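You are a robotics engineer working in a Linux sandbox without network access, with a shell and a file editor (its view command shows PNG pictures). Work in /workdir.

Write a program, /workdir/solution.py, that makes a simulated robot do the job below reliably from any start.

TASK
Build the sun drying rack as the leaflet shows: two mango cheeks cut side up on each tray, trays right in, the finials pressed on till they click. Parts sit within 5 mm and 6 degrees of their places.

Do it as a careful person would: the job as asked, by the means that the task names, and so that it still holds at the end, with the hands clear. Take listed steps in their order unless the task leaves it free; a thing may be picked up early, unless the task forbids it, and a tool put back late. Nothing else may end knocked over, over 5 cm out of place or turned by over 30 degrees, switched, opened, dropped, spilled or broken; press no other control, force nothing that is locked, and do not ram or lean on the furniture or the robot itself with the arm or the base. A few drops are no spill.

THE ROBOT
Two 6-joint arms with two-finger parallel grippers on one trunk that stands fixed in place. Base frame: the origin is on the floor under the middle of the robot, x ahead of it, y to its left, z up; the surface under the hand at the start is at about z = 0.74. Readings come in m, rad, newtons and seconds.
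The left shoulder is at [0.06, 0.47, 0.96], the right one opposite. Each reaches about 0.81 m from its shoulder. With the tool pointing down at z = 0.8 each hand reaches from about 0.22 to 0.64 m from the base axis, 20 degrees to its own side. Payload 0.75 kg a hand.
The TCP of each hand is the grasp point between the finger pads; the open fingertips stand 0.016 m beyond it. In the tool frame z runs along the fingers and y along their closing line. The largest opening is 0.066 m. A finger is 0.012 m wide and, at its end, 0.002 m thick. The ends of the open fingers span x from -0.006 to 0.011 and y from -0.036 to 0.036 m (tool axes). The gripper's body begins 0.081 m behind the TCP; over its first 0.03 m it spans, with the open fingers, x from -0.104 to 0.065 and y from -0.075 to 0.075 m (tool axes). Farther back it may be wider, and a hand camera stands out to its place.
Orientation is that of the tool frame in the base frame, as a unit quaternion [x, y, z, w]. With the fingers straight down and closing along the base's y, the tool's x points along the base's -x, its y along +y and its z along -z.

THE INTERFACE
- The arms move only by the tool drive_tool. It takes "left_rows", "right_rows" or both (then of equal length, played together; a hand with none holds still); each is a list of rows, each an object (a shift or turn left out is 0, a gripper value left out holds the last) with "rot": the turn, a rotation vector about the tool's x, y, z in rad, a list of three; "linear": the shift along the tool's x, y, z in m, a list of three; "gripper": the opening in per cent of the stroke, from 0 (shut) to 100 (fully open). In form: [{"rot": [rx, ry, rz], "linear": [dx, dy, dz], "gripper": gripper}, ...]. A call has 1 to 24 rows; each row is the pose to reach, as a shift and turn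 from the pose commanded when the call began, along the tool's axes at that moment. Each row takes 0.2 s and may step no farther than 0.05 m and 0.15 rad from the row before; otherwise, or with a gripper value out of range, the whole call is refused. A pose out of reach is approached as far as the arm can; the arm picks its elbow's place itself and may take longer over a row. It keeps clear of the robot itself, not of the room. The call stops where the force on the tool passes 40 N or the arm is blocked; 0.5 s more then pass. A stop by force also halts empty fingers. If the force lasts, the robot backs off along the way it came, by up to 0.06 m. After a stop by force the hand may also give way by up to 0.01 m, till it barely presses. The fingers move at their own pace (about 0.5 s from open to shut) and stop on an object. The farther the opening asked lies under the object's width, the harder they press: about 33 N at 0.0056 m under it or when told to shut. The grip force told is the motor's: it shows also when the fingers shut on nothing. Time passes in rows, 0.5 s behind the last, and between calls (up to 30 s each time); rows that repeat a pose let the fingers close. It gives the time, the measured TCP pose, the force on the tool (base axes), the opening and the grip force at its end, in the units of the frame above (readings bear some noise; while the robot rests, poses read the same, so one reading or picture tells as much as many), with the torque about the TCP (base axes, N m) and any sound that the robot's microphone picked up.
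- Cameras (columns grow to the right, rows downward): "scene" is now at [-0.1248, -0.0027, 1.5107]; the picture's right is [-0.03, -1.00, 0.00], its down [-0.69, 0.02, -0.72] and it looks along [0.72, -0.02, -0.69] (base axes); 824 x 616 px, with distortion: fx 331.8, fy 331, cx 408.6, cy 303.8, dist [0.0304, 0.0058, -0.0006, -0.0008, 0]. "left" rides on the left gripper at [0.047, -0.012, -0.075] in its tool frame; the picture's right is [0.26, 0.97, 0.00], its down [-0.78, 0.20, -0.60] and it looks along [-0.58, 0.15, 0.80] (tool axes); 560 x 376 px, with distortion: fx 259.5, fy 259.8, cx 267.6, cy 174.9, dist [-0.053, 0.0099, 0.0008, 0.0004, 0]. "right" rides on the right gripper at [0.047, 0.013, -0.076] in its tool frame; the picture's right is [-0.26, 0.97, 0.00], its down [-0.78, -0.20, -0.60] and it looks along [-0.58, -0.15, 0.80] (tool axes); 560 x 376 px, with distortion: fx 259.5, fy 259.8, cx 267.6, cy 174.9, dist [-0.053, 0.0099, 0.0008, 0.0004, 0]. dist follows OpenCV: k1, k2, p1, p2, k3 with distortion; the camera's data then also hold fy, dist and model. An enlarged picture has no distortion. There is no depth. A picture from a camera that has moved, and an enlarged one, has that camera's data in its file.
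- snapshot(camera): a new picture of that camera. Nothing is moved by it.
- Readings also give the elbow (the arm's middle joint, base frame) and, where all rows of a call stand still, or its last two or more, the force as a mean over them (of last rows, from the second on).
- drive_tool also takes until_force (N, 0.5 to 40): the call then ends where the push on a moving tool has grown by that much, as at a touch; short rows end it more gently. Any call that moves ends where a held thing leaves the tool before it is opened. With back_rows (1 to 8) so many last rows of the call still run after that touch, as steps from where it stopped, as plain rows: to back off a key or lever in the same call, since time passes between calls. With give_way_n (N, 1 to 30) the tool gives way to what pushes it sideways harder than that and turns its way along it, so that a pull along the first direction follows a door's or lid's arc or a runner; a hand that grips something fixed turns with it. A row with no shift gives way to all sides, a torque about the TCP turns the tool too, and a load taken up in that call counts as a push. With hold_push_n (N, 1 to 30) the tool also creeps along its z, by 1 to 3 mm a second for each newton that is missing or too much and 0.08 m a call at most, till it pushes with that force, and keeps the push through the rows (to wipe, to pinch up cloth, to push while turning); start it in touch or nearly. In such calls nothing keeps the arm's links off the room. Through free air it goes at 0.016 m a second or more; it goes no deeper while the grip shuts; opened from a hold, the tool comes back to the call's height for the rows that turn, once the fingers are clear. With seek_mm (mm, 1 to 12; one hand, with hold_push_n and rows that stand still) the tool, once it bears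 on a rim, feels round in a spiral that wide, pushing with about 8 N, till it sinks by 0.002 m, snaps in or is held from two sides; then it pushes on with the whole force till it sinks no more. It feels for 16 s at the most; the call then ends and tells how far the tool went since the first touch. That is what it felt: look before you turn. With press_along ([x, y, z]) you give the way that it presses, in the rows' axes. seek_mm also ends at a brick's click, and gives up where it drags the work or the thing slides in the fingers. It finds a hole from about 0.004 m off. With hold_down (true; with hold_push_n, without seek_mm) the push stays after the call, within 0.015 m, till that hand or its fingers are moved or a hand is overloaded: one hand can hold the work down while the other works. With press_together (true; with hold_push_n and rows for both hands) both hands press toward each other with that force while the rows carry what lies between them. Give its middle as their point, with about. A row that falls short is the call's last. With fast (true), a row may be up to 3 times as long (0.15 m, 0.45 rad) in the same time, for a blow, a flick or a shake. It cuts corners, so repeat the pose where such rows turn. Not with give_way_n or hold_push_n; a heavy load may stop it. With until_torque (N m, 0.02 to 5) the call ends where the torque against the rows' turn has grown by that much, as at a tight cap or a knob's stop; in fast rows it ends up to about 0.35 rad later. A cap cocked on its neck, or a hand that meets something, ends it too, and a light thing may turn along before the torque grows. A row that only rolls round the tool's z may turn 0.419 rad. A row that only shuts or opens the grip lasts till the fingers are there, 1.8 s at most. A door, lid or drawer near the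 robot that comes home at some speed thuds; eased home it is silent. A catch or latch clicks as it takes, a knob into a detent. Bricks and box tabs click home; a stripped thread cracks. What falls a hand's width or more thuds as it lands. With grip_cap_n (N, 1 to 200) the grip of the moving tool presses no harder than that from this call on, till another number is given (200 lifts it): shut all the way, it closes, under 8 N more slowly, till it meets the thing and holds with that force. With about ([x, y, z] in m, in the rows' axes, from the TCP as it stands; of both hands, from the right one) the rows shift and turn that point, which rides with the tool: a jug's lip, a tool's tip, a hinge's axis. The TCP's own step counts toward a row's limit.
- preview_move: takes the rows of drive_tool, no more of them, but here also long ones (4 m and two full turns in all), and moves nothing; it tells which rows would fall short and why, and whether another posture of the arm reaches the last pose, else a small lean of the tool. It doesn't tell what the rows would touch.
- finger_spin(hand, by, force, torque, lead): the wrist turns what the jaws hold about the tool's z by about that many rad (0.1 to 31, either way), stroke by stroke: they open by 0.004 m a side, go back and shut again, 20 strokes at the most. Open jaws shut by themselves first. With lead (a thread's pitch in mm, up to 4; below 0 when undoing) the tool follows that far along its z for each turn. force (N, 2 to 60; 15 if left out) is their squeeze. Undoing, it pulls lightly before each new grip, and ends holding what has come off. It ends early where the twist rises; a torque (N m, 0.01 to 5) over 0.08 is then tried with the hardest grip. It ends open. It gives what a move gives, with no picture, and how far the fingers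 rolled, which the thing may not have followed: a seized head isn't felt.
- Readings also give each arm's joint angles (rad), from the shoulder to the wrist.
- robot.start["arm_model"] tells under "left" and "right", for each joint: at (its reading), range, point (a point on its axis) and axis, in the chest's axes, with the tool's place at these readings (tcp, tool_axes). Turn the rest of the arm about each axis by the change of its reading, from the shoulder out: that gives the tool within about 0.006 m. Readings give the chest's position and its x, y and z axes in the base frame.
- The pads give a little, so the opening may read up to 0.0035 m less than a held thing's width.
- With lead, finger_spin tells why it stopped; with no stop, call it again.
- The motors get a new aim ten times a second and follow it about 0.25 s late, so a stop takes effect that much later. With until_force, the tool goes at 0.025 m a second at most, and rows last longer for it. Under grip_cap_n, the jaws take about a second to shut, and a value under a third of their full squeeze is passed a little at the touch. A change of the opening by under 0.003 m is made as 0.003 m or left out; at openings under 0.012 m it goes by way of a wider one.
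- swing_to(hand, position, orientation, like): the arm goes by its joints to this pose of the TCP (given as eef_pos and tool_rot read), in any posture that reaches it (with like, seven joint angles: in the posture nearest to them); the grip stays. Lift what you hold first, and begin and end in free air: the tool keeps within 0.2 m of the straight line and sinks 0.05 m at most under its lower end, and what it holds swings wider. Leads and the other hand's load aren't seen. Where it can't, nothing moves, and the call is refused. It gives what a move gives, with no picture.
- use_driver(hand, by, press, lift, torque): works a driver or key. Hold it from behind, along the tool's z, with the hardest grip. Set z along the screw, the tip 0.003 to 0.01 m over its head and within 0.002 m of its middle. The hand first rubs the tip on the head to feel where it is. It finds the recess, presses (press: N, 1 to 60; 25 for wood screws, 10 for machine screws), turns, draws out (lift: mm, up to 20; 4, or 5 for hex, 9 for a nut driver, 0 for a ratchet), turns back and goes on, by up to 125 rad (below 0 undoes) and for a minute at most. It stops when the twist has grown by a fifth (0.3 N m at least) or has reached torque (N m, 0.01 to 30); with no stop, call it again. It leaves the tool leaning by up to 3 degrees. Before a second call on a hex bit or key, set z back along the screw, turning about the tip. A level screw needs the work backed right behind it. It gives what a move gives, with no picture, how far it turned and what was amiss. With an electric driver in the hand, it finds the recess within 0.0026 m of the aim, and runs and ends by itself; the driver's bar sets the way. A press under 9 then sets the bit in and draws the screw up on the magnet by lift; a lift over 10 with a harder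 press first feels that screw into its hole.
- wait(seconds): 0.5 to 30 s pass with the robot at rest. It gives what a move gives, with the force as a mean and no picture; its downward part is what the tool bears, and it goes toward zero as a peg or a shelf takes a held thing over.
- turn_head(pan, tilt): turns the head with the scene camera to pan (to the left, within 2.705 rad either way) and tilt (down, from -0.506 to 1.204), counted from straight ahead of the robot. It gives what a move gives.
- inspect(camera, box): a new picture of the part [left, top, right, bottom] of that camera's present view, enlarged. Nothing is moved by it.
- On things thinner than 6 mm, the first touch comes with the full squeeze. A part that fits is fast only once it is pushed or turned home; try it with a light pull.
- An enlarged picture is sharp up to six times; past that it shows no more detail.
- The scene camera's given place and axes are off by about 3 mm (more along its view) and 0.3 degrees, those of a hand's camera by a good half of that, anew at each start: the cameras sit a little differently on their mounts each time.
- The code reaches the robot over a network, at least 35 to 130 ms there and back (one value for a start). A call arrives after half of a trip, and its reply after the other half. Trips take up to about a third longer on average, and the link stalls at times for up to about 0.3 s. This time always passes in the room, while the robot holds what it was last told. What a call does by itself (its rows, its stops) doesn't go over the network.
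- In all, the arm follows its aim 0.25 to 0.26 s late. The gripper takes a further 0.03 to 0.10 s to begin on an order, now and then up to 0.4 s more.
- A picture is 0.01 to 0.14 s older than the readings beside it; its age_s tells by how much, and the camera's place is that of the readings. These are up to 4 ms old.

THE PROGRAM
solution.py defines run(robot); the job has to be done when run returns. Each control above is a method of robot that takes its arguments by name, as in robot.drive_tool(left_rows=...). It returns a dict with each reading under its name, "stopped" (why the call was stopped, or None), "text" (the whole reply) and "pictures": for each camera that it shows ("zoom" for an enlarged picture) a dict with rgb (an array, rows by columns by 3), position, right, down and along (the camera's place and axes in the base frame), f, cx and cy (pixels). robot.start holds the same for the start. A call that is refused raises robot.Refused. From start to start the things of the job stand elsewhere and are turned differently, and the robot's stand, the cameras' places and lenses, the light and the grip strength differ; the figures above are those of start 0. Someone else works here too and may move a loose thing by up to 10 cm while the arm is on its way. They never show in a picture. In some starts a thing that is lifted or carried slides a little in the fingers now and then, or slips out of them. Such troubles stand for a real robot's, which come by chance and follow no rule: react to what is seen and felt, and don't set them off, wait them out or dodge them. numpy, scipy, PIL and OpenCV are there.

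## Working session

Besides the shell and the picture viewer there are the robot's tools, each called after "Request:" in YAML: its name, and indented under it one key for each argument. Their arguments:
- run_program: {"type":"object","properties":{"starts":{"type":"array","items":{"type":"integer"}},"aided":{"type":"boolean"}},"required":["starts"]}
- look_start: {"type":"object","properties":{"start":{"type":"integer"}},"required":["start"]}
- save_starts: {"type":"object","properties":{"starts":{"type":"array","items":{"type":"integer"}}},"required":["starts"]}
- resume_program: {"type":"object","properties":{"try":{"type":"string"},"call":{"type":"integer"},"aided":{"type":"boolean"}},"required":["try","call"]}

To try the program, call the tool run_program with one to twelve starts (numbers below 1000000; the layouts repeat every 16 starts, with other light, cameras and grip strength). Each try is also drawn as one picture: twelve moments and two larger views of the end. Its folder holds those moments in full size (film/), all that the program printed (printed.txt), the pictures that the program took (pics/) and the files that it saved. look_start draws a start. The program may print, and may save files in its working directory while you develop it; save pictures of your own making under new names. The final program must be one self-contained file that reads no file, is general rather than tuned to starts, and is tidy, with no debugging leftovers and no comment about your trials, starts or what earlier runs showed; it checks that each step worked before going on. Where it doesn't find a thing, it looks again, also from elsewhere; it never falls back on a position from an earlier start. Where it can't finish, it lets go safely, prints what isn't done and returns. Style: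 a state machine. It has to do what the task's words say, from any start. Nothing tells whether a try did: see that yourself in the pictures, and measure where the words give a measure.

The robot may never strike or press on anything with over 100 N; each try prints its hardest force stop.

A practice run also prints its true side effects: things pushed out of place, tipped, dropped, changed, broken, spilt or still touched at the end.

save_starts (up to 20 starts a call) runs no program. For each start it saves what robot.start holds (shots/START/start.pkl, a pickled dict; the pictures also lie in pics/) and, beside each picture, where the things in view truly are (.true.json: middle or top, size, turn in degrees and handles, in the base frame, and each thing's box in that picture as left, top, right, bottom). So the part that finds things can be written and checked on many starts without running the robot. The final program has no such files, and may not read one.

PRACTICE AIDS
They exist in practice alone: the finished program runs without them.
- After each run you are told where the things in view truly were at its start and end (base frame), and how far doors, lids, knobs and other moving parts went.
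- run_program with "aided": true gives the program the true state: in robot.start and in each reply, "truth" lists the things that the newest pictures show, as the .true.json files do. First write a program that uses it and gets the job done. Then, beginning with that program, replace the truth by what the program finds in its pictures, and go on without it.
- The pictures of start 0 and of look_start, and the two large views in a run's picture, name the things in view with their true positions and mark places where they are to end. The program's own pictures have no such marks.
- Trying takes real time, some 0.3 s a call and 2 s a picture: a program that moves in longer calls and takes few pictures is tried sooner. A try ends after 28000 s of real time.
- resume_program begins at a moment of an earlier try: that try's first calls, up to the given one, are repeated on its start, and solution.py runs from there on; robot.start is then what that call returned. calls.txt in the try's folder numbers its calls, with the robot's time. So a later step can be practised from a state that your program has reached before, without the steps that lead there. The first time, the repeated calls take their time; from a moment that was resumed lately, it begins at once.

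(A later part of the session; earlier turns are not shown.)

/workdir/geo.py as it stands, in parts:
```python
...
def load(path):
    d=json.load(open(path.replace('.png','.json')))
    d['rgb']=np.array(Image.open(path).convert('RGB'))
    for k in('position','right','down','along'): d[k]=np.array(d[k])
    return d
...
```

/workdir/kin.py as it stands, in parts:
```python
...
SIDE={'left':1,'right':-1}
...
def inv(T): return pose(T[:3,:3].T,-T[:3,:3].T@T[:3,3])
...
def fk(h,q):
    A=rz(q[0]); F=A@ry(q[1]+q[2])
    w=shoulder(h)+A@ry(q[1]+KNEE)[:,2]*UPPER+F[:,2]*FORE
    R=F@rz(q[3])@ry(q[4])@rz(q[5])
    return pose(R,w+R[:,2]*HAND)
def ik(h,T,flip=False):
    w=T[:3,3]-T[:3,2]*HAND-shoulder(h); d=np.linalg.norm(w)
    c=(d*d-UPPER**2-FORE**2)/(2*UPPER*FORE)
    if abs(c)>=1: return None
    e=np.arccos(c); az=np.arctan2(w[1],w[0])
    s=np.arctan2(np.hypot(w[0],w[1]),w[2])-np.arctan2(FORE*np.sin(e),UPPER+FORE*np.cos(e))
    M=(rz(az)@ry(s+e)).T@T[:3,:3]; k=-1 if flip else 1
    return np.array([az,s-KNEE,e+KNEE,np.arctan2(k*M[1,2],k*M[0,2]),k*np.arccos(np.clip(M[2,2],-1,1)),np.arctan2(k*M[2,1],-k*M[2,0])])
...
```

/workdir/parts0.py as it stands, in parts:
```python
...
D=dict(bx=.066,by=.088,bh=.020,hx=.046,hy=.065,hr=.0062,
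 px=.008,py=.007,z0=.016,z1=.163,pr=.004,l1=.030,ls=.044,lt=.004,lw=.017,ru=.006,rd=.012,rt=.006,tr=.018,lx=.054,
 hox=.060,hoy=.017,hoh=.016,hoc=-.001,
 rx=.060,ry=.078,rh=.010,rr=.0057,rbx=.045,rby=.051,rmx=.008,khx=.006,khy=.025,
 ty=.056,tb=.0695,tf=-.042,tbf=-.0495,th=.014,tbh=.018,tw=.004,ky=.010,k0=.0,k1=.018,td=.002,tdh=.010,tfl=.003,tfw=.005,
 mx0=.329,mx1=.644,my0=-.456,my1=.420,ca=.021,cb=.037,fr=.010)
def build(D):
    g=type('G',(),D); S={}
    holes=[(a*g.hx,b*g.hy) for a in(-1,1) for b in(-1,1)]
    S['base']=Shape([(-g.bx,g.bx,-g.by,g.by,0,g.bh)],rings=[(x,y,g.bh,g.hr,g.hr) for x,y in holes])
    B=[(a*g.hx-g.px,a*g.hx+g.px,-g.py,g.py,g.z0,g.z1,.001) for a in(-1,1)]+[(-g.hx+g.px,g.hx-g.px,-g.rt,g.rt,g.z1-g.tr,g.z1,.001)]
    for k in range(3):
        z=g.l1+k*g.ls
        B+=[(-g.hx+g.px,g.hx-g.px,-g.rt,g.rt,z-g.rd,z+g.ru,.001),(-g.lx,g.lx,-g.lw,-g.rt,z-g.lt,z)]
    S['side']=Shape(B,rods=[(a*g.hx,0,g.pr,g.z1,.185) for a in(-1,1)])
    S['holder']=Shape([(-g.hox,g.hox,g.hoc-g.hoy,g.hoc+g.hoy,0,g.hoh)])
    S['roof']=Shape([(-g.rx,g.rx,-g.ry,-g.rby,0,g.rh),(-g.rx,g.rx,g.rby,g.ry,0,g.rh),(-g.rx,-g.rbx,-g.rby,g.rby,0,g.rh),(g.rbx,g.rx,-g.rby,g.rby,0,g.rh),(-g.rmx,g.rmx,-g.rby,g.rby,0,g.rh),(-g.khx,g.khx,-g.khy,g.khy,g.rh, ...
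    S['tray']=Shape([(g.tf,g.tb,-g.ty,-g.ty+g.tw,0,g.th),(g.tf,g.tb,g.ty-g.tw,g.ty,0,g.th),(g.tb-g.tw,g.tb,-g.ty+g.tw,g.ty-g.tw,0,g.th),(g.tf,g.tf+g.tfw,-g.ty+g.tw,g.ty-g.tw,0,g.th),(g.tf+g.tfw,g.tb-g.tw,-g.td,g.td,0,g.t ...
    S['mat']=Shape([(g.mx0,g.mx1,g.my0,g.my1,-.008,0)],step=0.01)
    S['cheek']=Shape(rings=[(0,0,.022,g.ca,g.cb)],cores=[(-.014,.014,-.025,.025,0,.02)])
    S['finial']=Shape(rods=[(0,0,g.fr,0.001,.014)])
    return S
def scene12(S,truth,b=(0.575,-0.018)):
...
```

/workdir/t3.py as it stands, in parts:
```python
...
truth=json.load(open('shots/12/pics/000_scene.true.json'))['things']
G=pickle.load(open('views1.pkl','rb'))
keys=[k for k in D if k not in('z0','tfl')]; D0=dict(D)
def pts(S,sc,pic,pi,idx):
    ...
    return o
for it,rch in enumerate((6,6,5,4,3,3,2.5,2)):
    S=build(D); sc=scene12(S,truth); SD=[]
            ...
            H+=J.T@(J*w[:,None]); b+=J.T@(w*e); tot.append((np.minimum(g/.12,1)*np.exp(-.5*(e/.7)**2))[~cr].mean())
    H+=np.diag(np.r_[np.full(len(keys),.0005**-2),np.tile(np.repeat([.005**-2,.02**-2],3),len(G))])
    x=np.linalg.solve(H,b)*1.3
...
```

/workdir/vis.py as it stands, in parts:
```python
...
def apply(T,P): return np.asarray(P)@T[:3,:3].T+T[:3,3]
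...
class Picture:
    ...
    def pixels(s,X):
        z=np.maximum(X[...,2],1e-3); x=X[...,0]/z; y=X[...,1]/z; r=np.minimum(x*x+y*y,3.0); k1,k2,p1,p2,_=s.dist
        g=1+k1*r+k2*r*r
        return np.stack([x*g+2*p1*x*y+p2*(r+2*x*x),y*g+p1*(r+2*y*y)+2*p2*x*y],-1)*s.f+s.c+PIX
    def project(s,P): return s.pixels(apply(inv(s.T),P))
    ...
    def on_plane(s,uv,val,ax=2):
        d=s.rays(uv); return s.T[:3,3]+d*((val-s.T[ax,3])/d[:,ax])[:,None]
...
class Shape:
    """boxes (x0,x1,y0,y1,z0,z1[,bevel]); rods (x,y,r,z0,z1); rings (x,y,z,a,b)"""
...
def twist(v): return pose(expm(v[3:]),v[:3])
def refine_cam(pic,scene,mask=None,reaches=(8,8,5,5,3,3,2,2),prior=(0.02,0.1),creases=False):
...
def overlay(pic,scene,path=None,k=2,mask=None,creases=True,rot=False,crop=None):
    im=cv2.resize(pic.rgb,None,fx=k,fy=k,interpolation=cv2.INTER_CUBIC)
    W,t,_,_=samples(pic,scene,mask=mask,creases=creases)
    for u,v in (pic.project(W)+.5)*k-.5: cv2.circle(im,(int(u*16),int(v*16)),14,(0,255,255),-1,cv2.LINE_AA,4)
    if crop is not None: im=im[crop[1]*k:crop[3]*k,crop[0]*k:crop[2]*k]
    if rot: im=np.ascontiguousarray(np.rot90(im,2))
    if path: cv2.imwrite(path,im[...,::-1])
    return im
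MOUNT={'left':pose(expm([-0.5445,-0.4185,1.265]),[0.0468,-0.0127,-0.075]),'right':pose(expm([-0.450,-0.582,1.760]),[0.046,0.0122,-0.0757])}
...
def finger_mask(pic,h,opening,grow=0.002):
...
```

```bash
cd /workdir
cat >> vis.py <<'E'
def colours(pic):
    """per-pixel colour relative to the white mat"""
    c=cv2.GaussianBlur(pic.rgb.astype(np.float32),(0,0),0.8)+2; v=c.mean(2)
    grey=(c.min(2)>0.72*c.max(2)); top=np.percentile(v[grey],90) if grey.sum()>200 else 200
    sel=grey&(v>0.6*top)&(c.max(2)<250)
    white=np.median(c[sel]/v[sel][:,None],0) if sel.sum()>200 else np.ones(3)
    c=c/white
    return c[...,1]/c[...,0],c[...,2]/c[...,1],c.max(2)/top
def blobs(pic,mask):
    gr,bg,v=colours(pic); out=[]
    for kind,m in(('finial',(gr<0.42)&(bg>0.78)&(v>0.25)),('cheek',(gr>0.915)&(gr<1.12)&(bg<0.87)&(v>0.55))):
        m=cv2.morphologyEx(m.astype(np.uint8),cv2.MORPH_OPEN,np.ones((3,3)))
        for c in cv2.findContours(m,cv2.RETR_EXTERNAL,cv2.CHAIN_APPROX_NONE)[0]:
            c=c[:,0]; hull=cv2.convexHull(c); A=cv2.contourArea(hull)
            if A<25 or c.min()<2 or c[:,0].max()>pic.w-3 or c[:,1].max()>pic.h-3 or mask[c[:,1],c[:,0]].any(): continue
            W=pic.on_plane(hull[:,0],0.758 if kind=='finial' else 0.77)[:,:2].astype(np.float32)
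            M=cv2.moments(W*1000); area=M['m00']
            if area<1: continue
            ctr=np.array([M['m10'],M['m01']])/area/1000
            out.append((kind,ctr,area,pic.project(np.r_[ctr,0.758 if kind=='finial' else 0.77]),cv2.contourArea(c)/A))
    return out
E
cat > t4.py <<'E'
from parts0 import *
import pickle,json,sys
from scipy.optimize import least_squares
D.update(bx=.066,by=.088,l1=.0295,ls=.0438,ru=.008,rd=.0095,rt=.0068,th=.012,tbh=.0145,k1=.016,tfw=.007,tb=.069,rr=.005,rbx=.046,rby=.052,mx0=.3305,mx1=.645,my1=.421,hox=.062,hoy=.018,hoc=-.002,ca=.0208,cb=.0365)
S=build(D); out={}
for st in(12,3,8):
    truth=json.load(open(f'shots/{st}/pics/000_scene.true.json'))['things']
    s=sorted([t['centre'] for t in truth if t['name']=='ladder side'],key=lambda c:-c[1])[0]
    sc=scene12(S,truth,(s[0],s[1]+.139))
    L,M=pickle.load(open(f'runs/005_start{st}/log.pkl','rb'))
    LM={k:np.array([t['centre'][:2]+[z] for t in truth if t['name'].endswith(k)]) for k,z in(('finial',.758),('cheek',.77))}
    for h in('right','left'):
        obs=[];ps=[]
        for l in L:
            if l['cam']!=h: continue
            p=Picture(l['pic']); m=finger_mask(p,h,l['read'][h+'_opening']); ps.append((p,m,l))
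            for k,c,a,uv,sol in blobs(p,m):
                d=np.linalg.norm(LM[k][:,:2]-c,axis=1)
                if d.min()<.035 and (200<a<1500 if k=='finial' else 1500<a<4000): obs.append((len(ps)-1,LM[k][d.argmin()],uv))
        def cam(i,x):
            p=ps[i][0]; q=ik(h,p.given@inv(MOUNT[h])); return fk(h,q+x[:6])@twist(x[6:])@MOUNT[h]
        def res(x):
            C=[inv(cam(i,x)) for i in range(len(ps))]
            return np.r_[np.concatenate([ps[i][0].pixels(apply(C[i],X))-uv for i,X,uv in obs]),x/np.array([.03]*6+[.003]*3+[.02]*3)]
        r=least_squares(res,np.zeros(12),loss='cauchy',f_scale=2)
        print(st,h,len(obs),'med px',np.median(np.abs(r.fun[:-12])).round(2),np.degrees(r.x[:6]).round(1),(r.x[6:9]*1e3).round(1),np.degrees(r.x[9:]).round(1))
        rng=np.random.default_rng(0); o=[]
        for i,(p,m,l) in enumerate(ps):
            T0=cam(i,r.x); best=None
            for k in range(6):
                p.T=T0@twist(np.r_[rng.normal(0,.002,3),rng.normal(0,.008,3)]*(k>0)); s=refine_cam(p,sc,m,reaches=(6,6,4,3,2,2),prior=(.003,.02))
                if best is None or s[0]>best[0][0]: best=(s,p.T.copy())
            p.T=best[1]; o.append((p,m,l,best[0]))
        print([round(x[3][0],2) for x in o]); out[st,h]=(o,sc,truth)
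pickle.dump(out,open('cal1.pkl','wb'))
E
time python3 t4.py
```

```text
12 right 36 med px 0.73 [ 0.4  0.5 -0.3  0.4 -0.3 -1.9] [ 1.4 -2.8 -1.6] [-0.4 -0.2 -0.7]
[0.66, 0.72, 0.52, 0.61, 0.47, 0.62, 0.66, 0.62, 0.68, 0.53, 0.55, 0.69, 0.56, 0.58, 0.62, 0.63, 0.59, 0.47, 0.61, 0.62]
12 left 17 med px 0.59 [ 0.8 -0.1 -0.4 -0.4  3.1  2. ] [4.5 0.5 1.7] [ 0.1 -0.6  0.7]
[0.58, 0.56, 0.47, 0.55, 0.47, 0.5, 0.59, 0.6, 0.43, 0.56, 0.47, 0.47, 0.52, 0.53, 0.51, 0.48, 0.59, 0.57, 0.63, 0.58]
3 right 44 med px 0.31 [ 0.8  0.3 -0.2 -1.4 -0.   0.8] [ 1.9 -1.8  0.3] [ 0.  -0.1  0.3]
[0.51, 0.57, 0.59, 0.53, 0.52, 0.48, 0.73, 0.57, 0.55, 0.53, 0.68, 0.44, 0.44, 0.53, 0.48, 0.45, 0.64, 0.59, 0.57, 0.69]
3 left 48 med px 0.49 [-0.8  0.   0.1  1.9 -0.4 -1. ] [-0.1  0.1  0.3] [ 0.1 -0.5 -0.4]
[0.59, 0.49, 0.46, 0.55, 0.52, 0.48, 0.48, 0.47, 0.51, 0.47, 0.5, 0.44, 0.42, 0.52, 0.53, 0.45, 0.33, 0.48, 0.53, 0.56]
8 right 49 med px 0.46 [ 1.3 -0.   0.4 -2.7 -1.4 -0.1] [ 2.5  1.  -1.4] [ 0.3 -0.1 -0.1]
[0.5, 0.51, 0.44, 0.54, 0.52, 0.55, 0.42, 0.54, 0.42, 0.53, 0.48, 0.48, 0.46, 0.53, 0.44, 0.54, 0.54, 0.43, 0.58, 0.52]
8 left 30 med px 0.44 [-1.  -0.4  1.   2.  -2.2  0.9] [-0.5  0.1  0.6] [-0.  -0.2  0.4]
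[0.46, 0.37, 0.52, 0.45, 0.44, 0.56, 0.48, 0.37, 0.37, 0.46, 0.45, 0.45, 0.47, 0.54, 0.42, 0.42, 0.43, 0.37, 0.47, 0.38]
real	1m49.496s
user	1m48.346s
sys	0m1.133s
```

```bash
cd /workdir; python3 - <<'E'
import re
s=open('t3.py').read()
s=s.replace("G=pickle.load(open('views1.pkl','rb'))","""
D.update(bx=.066,by=.088,l1=.0295,ls=.0438,ru=.008,rd=.0095,rt=.0068,th=.012,tbh=.0145,k1=.016,tfw=.007,tb=.069,rr=.005,rbx=.046,rby=.052,mx0=.3305,mx1=.645,my1=.421,hox=.062,hoy=.018,hoc=-.002,ca=.0208,cb=.0365)
G=pickle.load(open('views1.pkl','rb')); C=pickle.load(open('cal1.pkl','rb'))
X={'right':np.r_[np.radians([.4,.5,-.3,.4,-.3,-1.9]),.0014,-.0028,-.0016,np.radians([-.4,-.2,-.7])],'left':np.r_[np.radians([.8,-.1,-.4,-.4,3.1,2.]),.0045,.0005,.0017,np.radians([.1,-.6,.7])]}
sc=scene12(build(D),truth)
for k,(tag,ps) in enumerate(G[:-1]):
    h='right' if k<6 else 'left'; p,m=ps[0]
    p.T=fk(h,ik(h,p.given@inv(MOUNT[h]))+X[h][:6])@twist(X[h][6:])@MOUNT[h]
    print(tag,refine_cam(p,sc,m,reaches=(6,6,4,3,2,2),prior=(.003,.02))); ps[1][0].T=p.T.copy()
for h in SIDE: G+=[(h,[(p,m)]) for p,m,l,s in C[12,h][0]]
""")
open('t3b.py','w').write(s.replace("(6,6,5,4,3,3,2.5,2)","(5,4,3,3,2.5,2,2,2)"))
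E
time python3 t3b.py
cat > t5.py <<'E'
from parts0 import *
import pickle,json
G,D=pickle.load(open('views2.pkl','rb')); truth=json.load(open('shots/12/pics/000_scene.true.json'))['things']
sc=scene12(build(D),truth); g={t:ps for t,ps in G}
ims=[overlay(*[g[t][1][0],sc],k=2,mask=g[t][1][1],rot=True,crop=c) for t,c in(('ladRF',(140,0,560,375)),('ladL',(100,0,520,375)),('trayF',(20,0,440,375)),('trayS',(100,0,520,375)))]
cv2.imwrite('pics/a.png',np.vstack([np.hstack(ims[:2]),np.hstack(ims[2:])])[...,::-1])
E
python3 t5.py
```

```text
ladR (0.5441065240589875, 750)
ladRF (0.5529461627492969, 821)
ladF (0.6238865732135904, 1090)
roofT (0.620310177013435, 335)
roofF (0.6206475755632077, 330)
cheekF (0.7775182271825934, 342)
ladL (0.5447981662879408, 852)
trayT (0.4484333061879875, 534)
trayF (0.44950776745702875, 474)
trayS (0.4771978703416864, 1468)
fin (0.6221529819271748, 908)
base (0.4127213779908534, 416)
0 0.4862391179925047
1 0.5385697765344495
2 0.5693415374472008
3 0.587326388284654
4 0.611984154149948
5 0.6296365445802994
6 0.6390073227948259
7 0.6530904423381444
{'bx': 68.0, 'by': 88.3, 'bh': 20.1, 'hx': 46.1, 'hy': 65.0, 'hr': 5.2, 'px': 7.8, 'py': 6.9, 'z0': 16.0, 'z1': 163.1, 'pr': 3.5, 'l1': 27.0, 'ls': 46.0, 'lt': 7.0, 'lw': 16.8, 'ru': 9.1, 'rd': 6.7, 'rt': 7.1, 'tr': 17.0, 'lx': 53.4, 'hox': 61.8, 'hoy': 17.8, 'hoh': 15.7, 'hoc': -2.0, 'rx': 59.6, 'ry': 77.8, 'rh': 9.3, 'rr': 4.6, 'rbx': 45.9, 'rby': 51.9, 'rmx': 7.5, 'khx': 6.5, 'khy': 23.7, 'ty': 56.7, 'tb': 71.7, 'tf': -39.2, 'tbf': -45.4, 'th': 9.1, 'tbh': 9.7, 'tw': 3.8, 'ky': 9.9, 'k0': 0.1, 'k1': 17.2, 'td': 1.3, 'tdh': 7.4, 'tfl': 3.0, 'tfw': 8.0, 'mx0': 330.5, 'mx1': 649.8, 'my0': -456.1, 'my1': 422.1, 'ca': 20.6, 'cb': 36.4, 'fr': 9.5}
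real	1m35.890s
user	2m21.163s
sys	0m0.738s
```

View /workdir/pics/a.png

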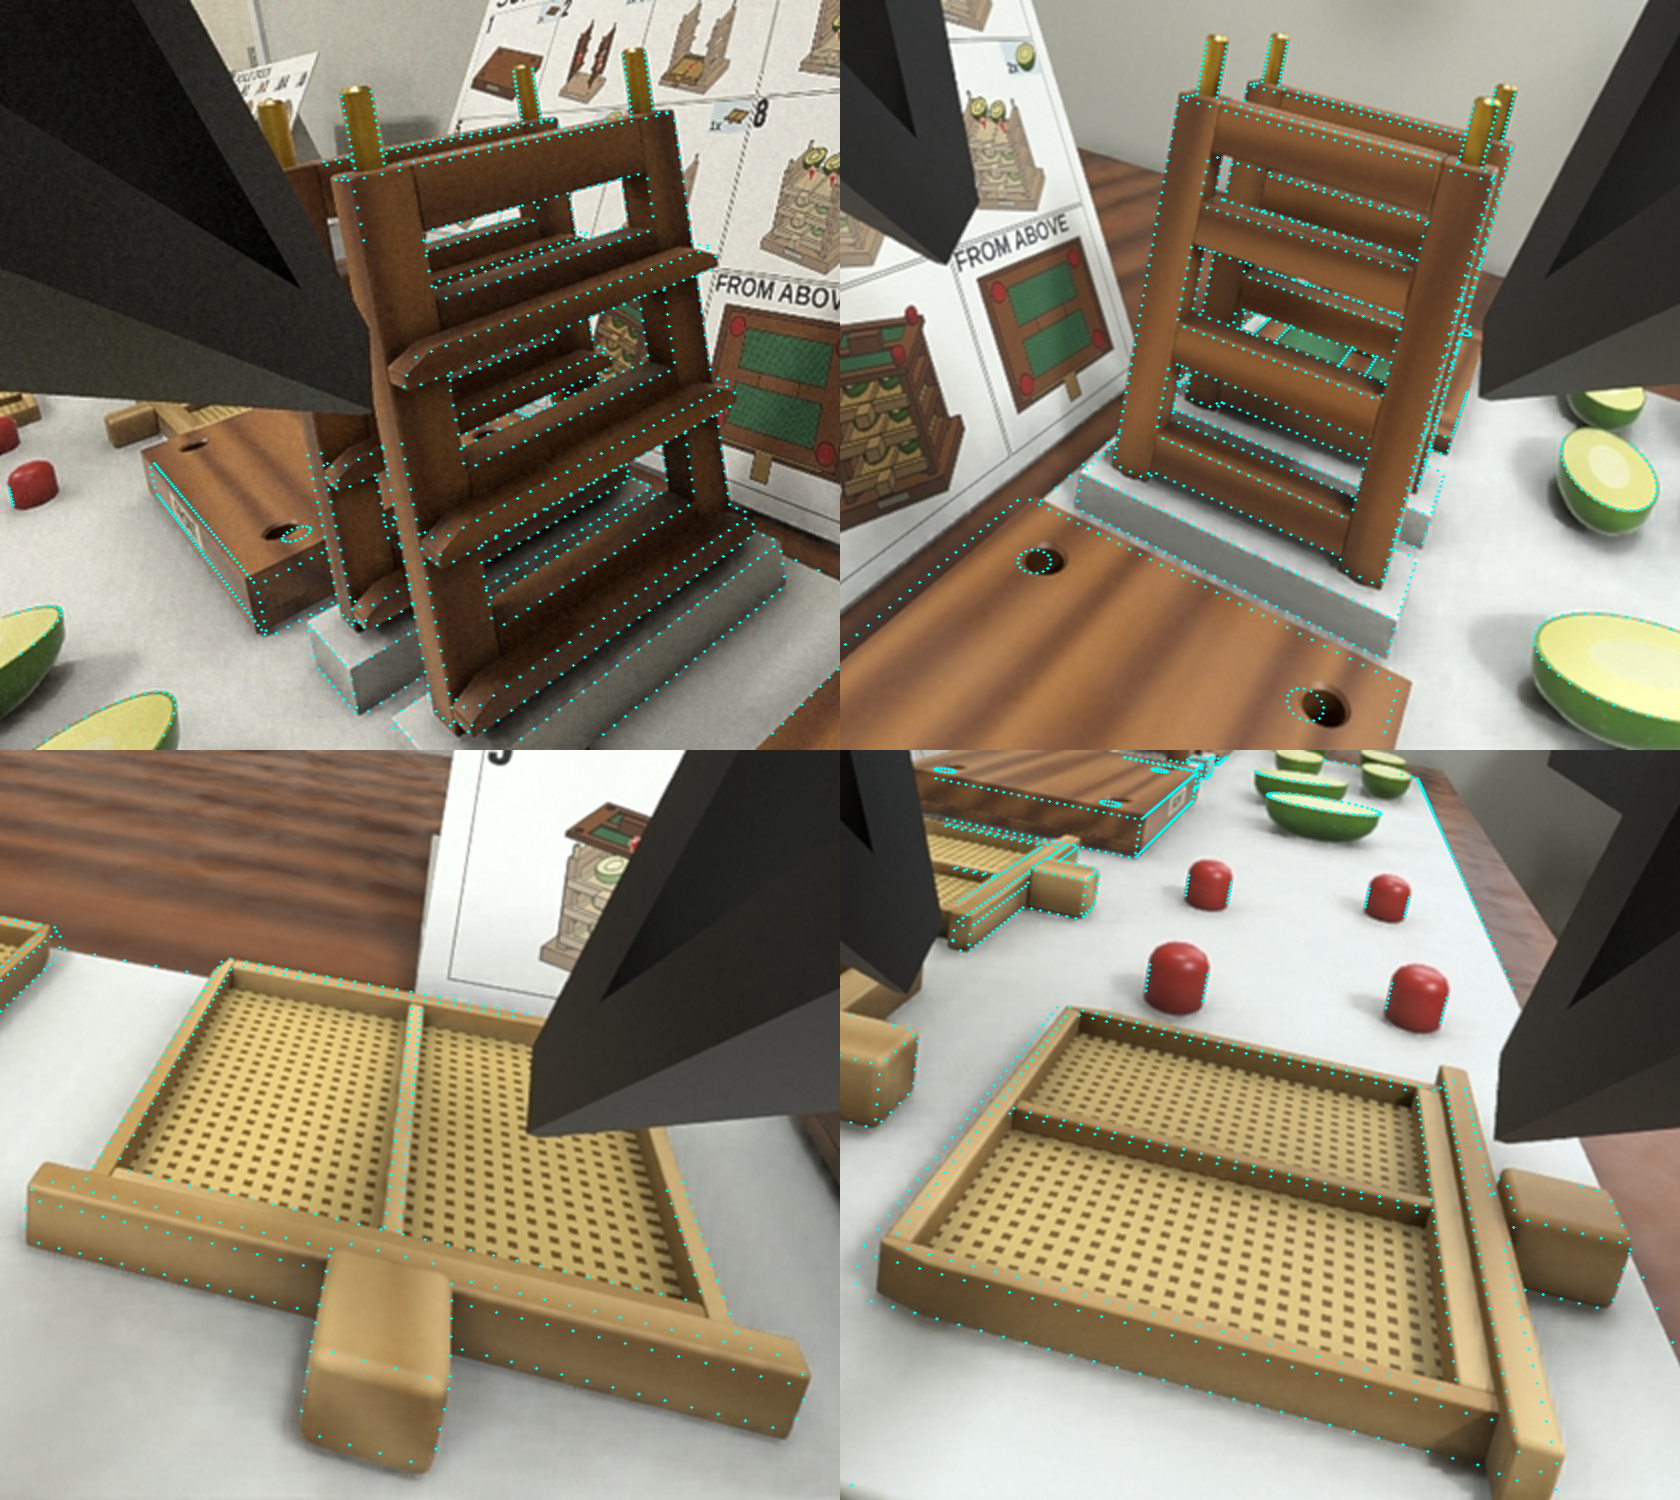

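```bash
cd /workdir; cat > t6.py <<'E'
from parts0 import *
import pickle,json
G,D=pickle.load(open('views2.pkl','rb')); g={t:ps for t,ps in G}
truth=json.load(open('shots/12/pics/000_scene.true.json'))['things']
X={'right':np.r_[np.radians([.4,.5,-.3,.4,-.3,-1.9]),.0014,-.0028,-.0016,np.radians([-.4,-.2,-.7])],'left':np.r_[np.radians([.8,-.1,-.4,-.4,3.1,2.]),.0045,.0005,.0017,np.radians([.1,-.6,.7])]}
def M(tag,c2,off,pts,val,ax,org):
    p=g[tag][1][0]; uv=[((c2*2-.5-(x-off[0]))/2-.5,(750-.5-(y-off[1]))/2-.5) for x,y in pts]
    print(tag,ax,((p.on_plane(uv,val,ax)-org)*1e3).round(1).tolist())
o=np.array([.411,.333,.748])
M('trayS',520,(840,750),[(897,1300),(877,1290),(1484,1466),(1490,1497),(1612,1305),(1520,1293)],.748,2,o)
M('trayS',520,(840,750),[(903,1253),(1497,1413),(897,1300),(1484,1466)],.333+.0565,1,o)
M('trayS',520,(840,750),[(1507,1446),(1563,1455),(1490,1497)],.333+.065,1,o)
M('trayS',520,(840,750),[(1437,1067),(1467,1071)],.333-.065,1,o)
M('trayS',520,(840,750),[(1521,1233),(1631,1247),(1612,1305),(1520,1293)],.333+.010,1,o)
M('trayS',520,(840,750),[(1013,1113),(1428,1205),(1008,1130),(1425,1227)],.333+.002,1,o)
M('trayS',520,(840,750),[(1079,1015),(1418,1092),(1075,1036),(1415,1116)],.333-.052,1,o)
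M('trayS',520,(840,750),[(881,1241),(1066,1007),(930,1241),(1455,1380),(1079,1015),(1418,1092)],.761,2,o)
o=np.array([.573,.168,.748])
M('trayF',440,(0,750),[(27,1242),(797,1437),(302,1447),(427,1472)],.748,2,o)
M('trayF',440,(0,750),[(27,1182),(809,1381),(27,1242),(797,1437)],.573-.0495,0,o)
M('trayF',440,(0,750),[(312,1355),(441,1375),(302,1447),(427,1472)],.573-.0695,0,o)
M('trayF',440,(0,750),[(231,960),(90,1168),(113,1170),(712,1307),(729,1329),(412,1006),(423,1008)],.761,2,o)
o=np.array([.575,-.217,.75])
M('ladRF',560,(0,0),[(388,378),(399,391),(407,372),(428,351),(430,380),(716,262),(700,252),(703,272),(424,553),(435,566),(462,528),(467,555),(733,401),(717,390),(455,718),(466,735),(490,690),(497,712)],-.217-.017,1,o)
M('ladL',520,(840,0),[(1042,560),(1325,708),(1411,682),(1040,502)],.768,2,np.zeros(3))
M('ladRF',560,(0,0),[(280,532),(194,444),(248,578),(141,450)],.768,2,np.zeros(3))
E
python3 t6.py
```

```text
trayS 2 [[64.6, 55.1, 0.0], [68.9, 54.0, 0.0], [-37.3, 56.7, 0.0], [-37.5, 62.3, 0.0], [-70.6, 6.3, 0.0], [-50.9, 9.9, 0.0]]
trayS 1 [[63.8, 56.5, 11.1], [-36.8, 56.5, 10.4], [64.0, 56.5, 1.4], [-37.3, 56.5, -0.2]]
trayS 1 [[-36.5, 65.0, 12.5], [-44.5, 65.0, 13.6], [-36.4, 65.0, 2.7]]
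trayS 1 [[-37.2, -65.0, 12.3], [-45.4, -65.0, 13.1]]
trayS 1 [[-47.6, 10.0, 13.8], [-68.8, 10.0, 16.5], [-68.9, 10.0, 2.5], [-50.9, 10.0, 0.0]]
trayS 1 [[63.8, 2.0, 8.1], [-30.1, 2.0, 10.1], [64.5, 2.0, 3.5], [-30.6, 2.0, 4.7]]
trayS 1 [[64.3, -52.0, 9.6], [-31.5, -52.0, 9.7], [64.6, -52.0, 3.0], [-32.3, -52.0, 2.5]]
trayS 2 [[67.5, 57.3, 13.0], [67.4, -48.0, 13.0], [60.1, 54.4, 13.0], [-29.7, 54.8, 13.0], [62.7, -44.9, 13.0], [-30.3, -45.0, 13.0]]
trayF 2 [[-45.3, 64.1, 0.0], [-45.5, -65.5, 0.0], [-70.9, 8.8, 0.0], [-69.3, -9.2, 0.0]]
trayF 0 [[-49.5, 62.5, 16.5], [-49.5, -62.2, 14.4], [-49.5, 62.2, 3.9], [-49.5, -63.3, 3.7]]
trayF 0 [[-69.5, 9.4, 15.7], [-69.5, -8.3, 18.0], [-69.5, 8.9, -1.6], [-69.5, -9.1, 0.2]]
trayF 2 [[62.5, 52.6, 13.0], [-37.8, 55.4, 13.0], [-36.9, 51.3, 13.0], [-36.5, -52.1, 13.0], [-40.7, -53.7, 13.0], [54.4, 1.3, 13.0], [54.4, -1.6, 13.0]]
ladRF 1 [[-58.0, -17.0, 116.5], [-56.0, -17.0, 112.5], [-53.2, -17.0, 116.2], [-47.1, -17.0, 119.3], [-48.0, -17.0, 112.2], [53.3, -17.0, 113.6], [46.9, -17.0, 118.6], [47.0, -17.0, 112.1], [-57.2, -17.0, 71.9], [-55.2, -17.0, 67.4], [-46.7, -17.0, 73.0], [-46.6, -17.0, 65.8], [52.2, -17.0, 67.1], [45.8, -17.0, 73.3], [-57.2, -17.0, 28.1], [-55.3, -17.0, 22.1], [-47.0, -17.0, 28.9], [-46.2, -17.0, 22.2]]
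ladL 2 [[619.3, -85.0, 768.0], [523.6, -85.2, 768.0], [503.8, -109.0, 768.0], [636.3, -107.5, 768.0]]
ladRF 2 [[525.3, -75.5, 768.0], [526.6, 61.5, 768.0], [506.5, -98.6, 768.0], [506.4, 82.4, 768.0]]
```

```bash
cd /workdir
python3 - <<'E'
s=open('/workdir/parts0.py').read()
a=s.index('D=dict('); b=s.index('def build')
s=s[:a]+'''D=dict(bx=.066,by=.088,bh=.020,hx=.046,hy=.065,hr=.006,
 px=.008,py=.007,z0=.016,z1=.163,pr=.0038,l1=.0285,ls=.045,lt=.007,lw=.017,ru=.008,rd=.008,rt=.007,tr=.017,lx=.050,
 hox=.062,hoy=.018,hoh=.016,hoc=-.002,
 rx=.060,ry=.078,rh=.0095,rr=.005,rbx=.046,rby=.052,rmx=.0075,khx=.0065,khy=.024,
 ty=.0565,tb=.0695,tf=-.0375,tbf=-.0455,th=.011,tbh=.014,tw=.004,ky=.009,k0=.0,k1=.018,td=.002,tdh=.009,tfl=.003,tfw=.006,
 mx0=.3305,mx1=.647,my0=-.456,my1=.422,ca=.021,cb=.037,fr=.010,ox=0.,oy=-.002)
'''+s[b:]
s=s.replace("Shape([(-g.bx,g.bx,-g.by,g.by,0,g.bh)],rings=[(x,y,g.bh","Shape([(g.ox-g.bx,g.ox+g.bx,g.oy-g.by,g.oy+g.by,0,g.bh)],rings=[(x+g.ox,y+g.oy,g.bh")
open('/workdir/parts0.py','w').write(s)
s=open('/workdir/t3b.py').read()
import re
s=re.sub(r"D.update\(bx=.*\n","",s).replace("(5,4,3,3,2.5,2,2,2)","(4,3,3,2.5,2,2)").replace(".0005**-2",".0001**-2").replace("not in('z0','tfl')","not in('z0','tfl','lx')")
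open('/workdir/t3b.py','w').write(s)
E
python3 t3b.py | tail -3; python3 t5.py
```

```text
4 0.6793235688583167
5 0.6836432147530351
{'bx': 65.8, 'by': 87.8, 'bh': 22.5, 'hx': 46.0, 'hy': 64.9, 'hr': 5.5, 'px': 7.8, 'py': 7.0, 'z0': 16.0, 'z1': 163.2, 'pr': 3.5, 'l1': 27.1, 'ls': 46.0, 'lt': 7.4, 'lw': 16.8, 'ru': 8.4, 'rd': 7.3, 'rt': 7.1, 'tr': 17.5, 'lx': 50.0, 'hox': 61.9, 'hoy': 17.9, 'hoh': 15.4, 'hoc': -2.0, 'rx': 59.6, 'ry': 77.9, 'rh': 9.1, 'rr': 4.6, 'rbx': 45.8, 'rby': 51.9, 'rmx': 7.5, 'khx': 6.4, 'khy': 23.7, 'ty': 56.8, 'tb': 69.1, 'tf': -36.8, 'tbf': -45.3, 'th': 9.9, 'tbh': 13.1, 'tw': 3.9, 'ky': 9.9, 'k0': 0.1, 'k1': 17.5, 'td': 1.6, 'tdh': 7.9, 'tfl': 3.0, 'tfw': 6.1, 'mx0': 330.4, 'mx1': 648.9, 'my0': -456.1, 'my1': 422.6, 'ca': 20.7, 'cb': 36.6, 'fr': 9.6, 'ox': -4.0, 'oy': 0.7}
```

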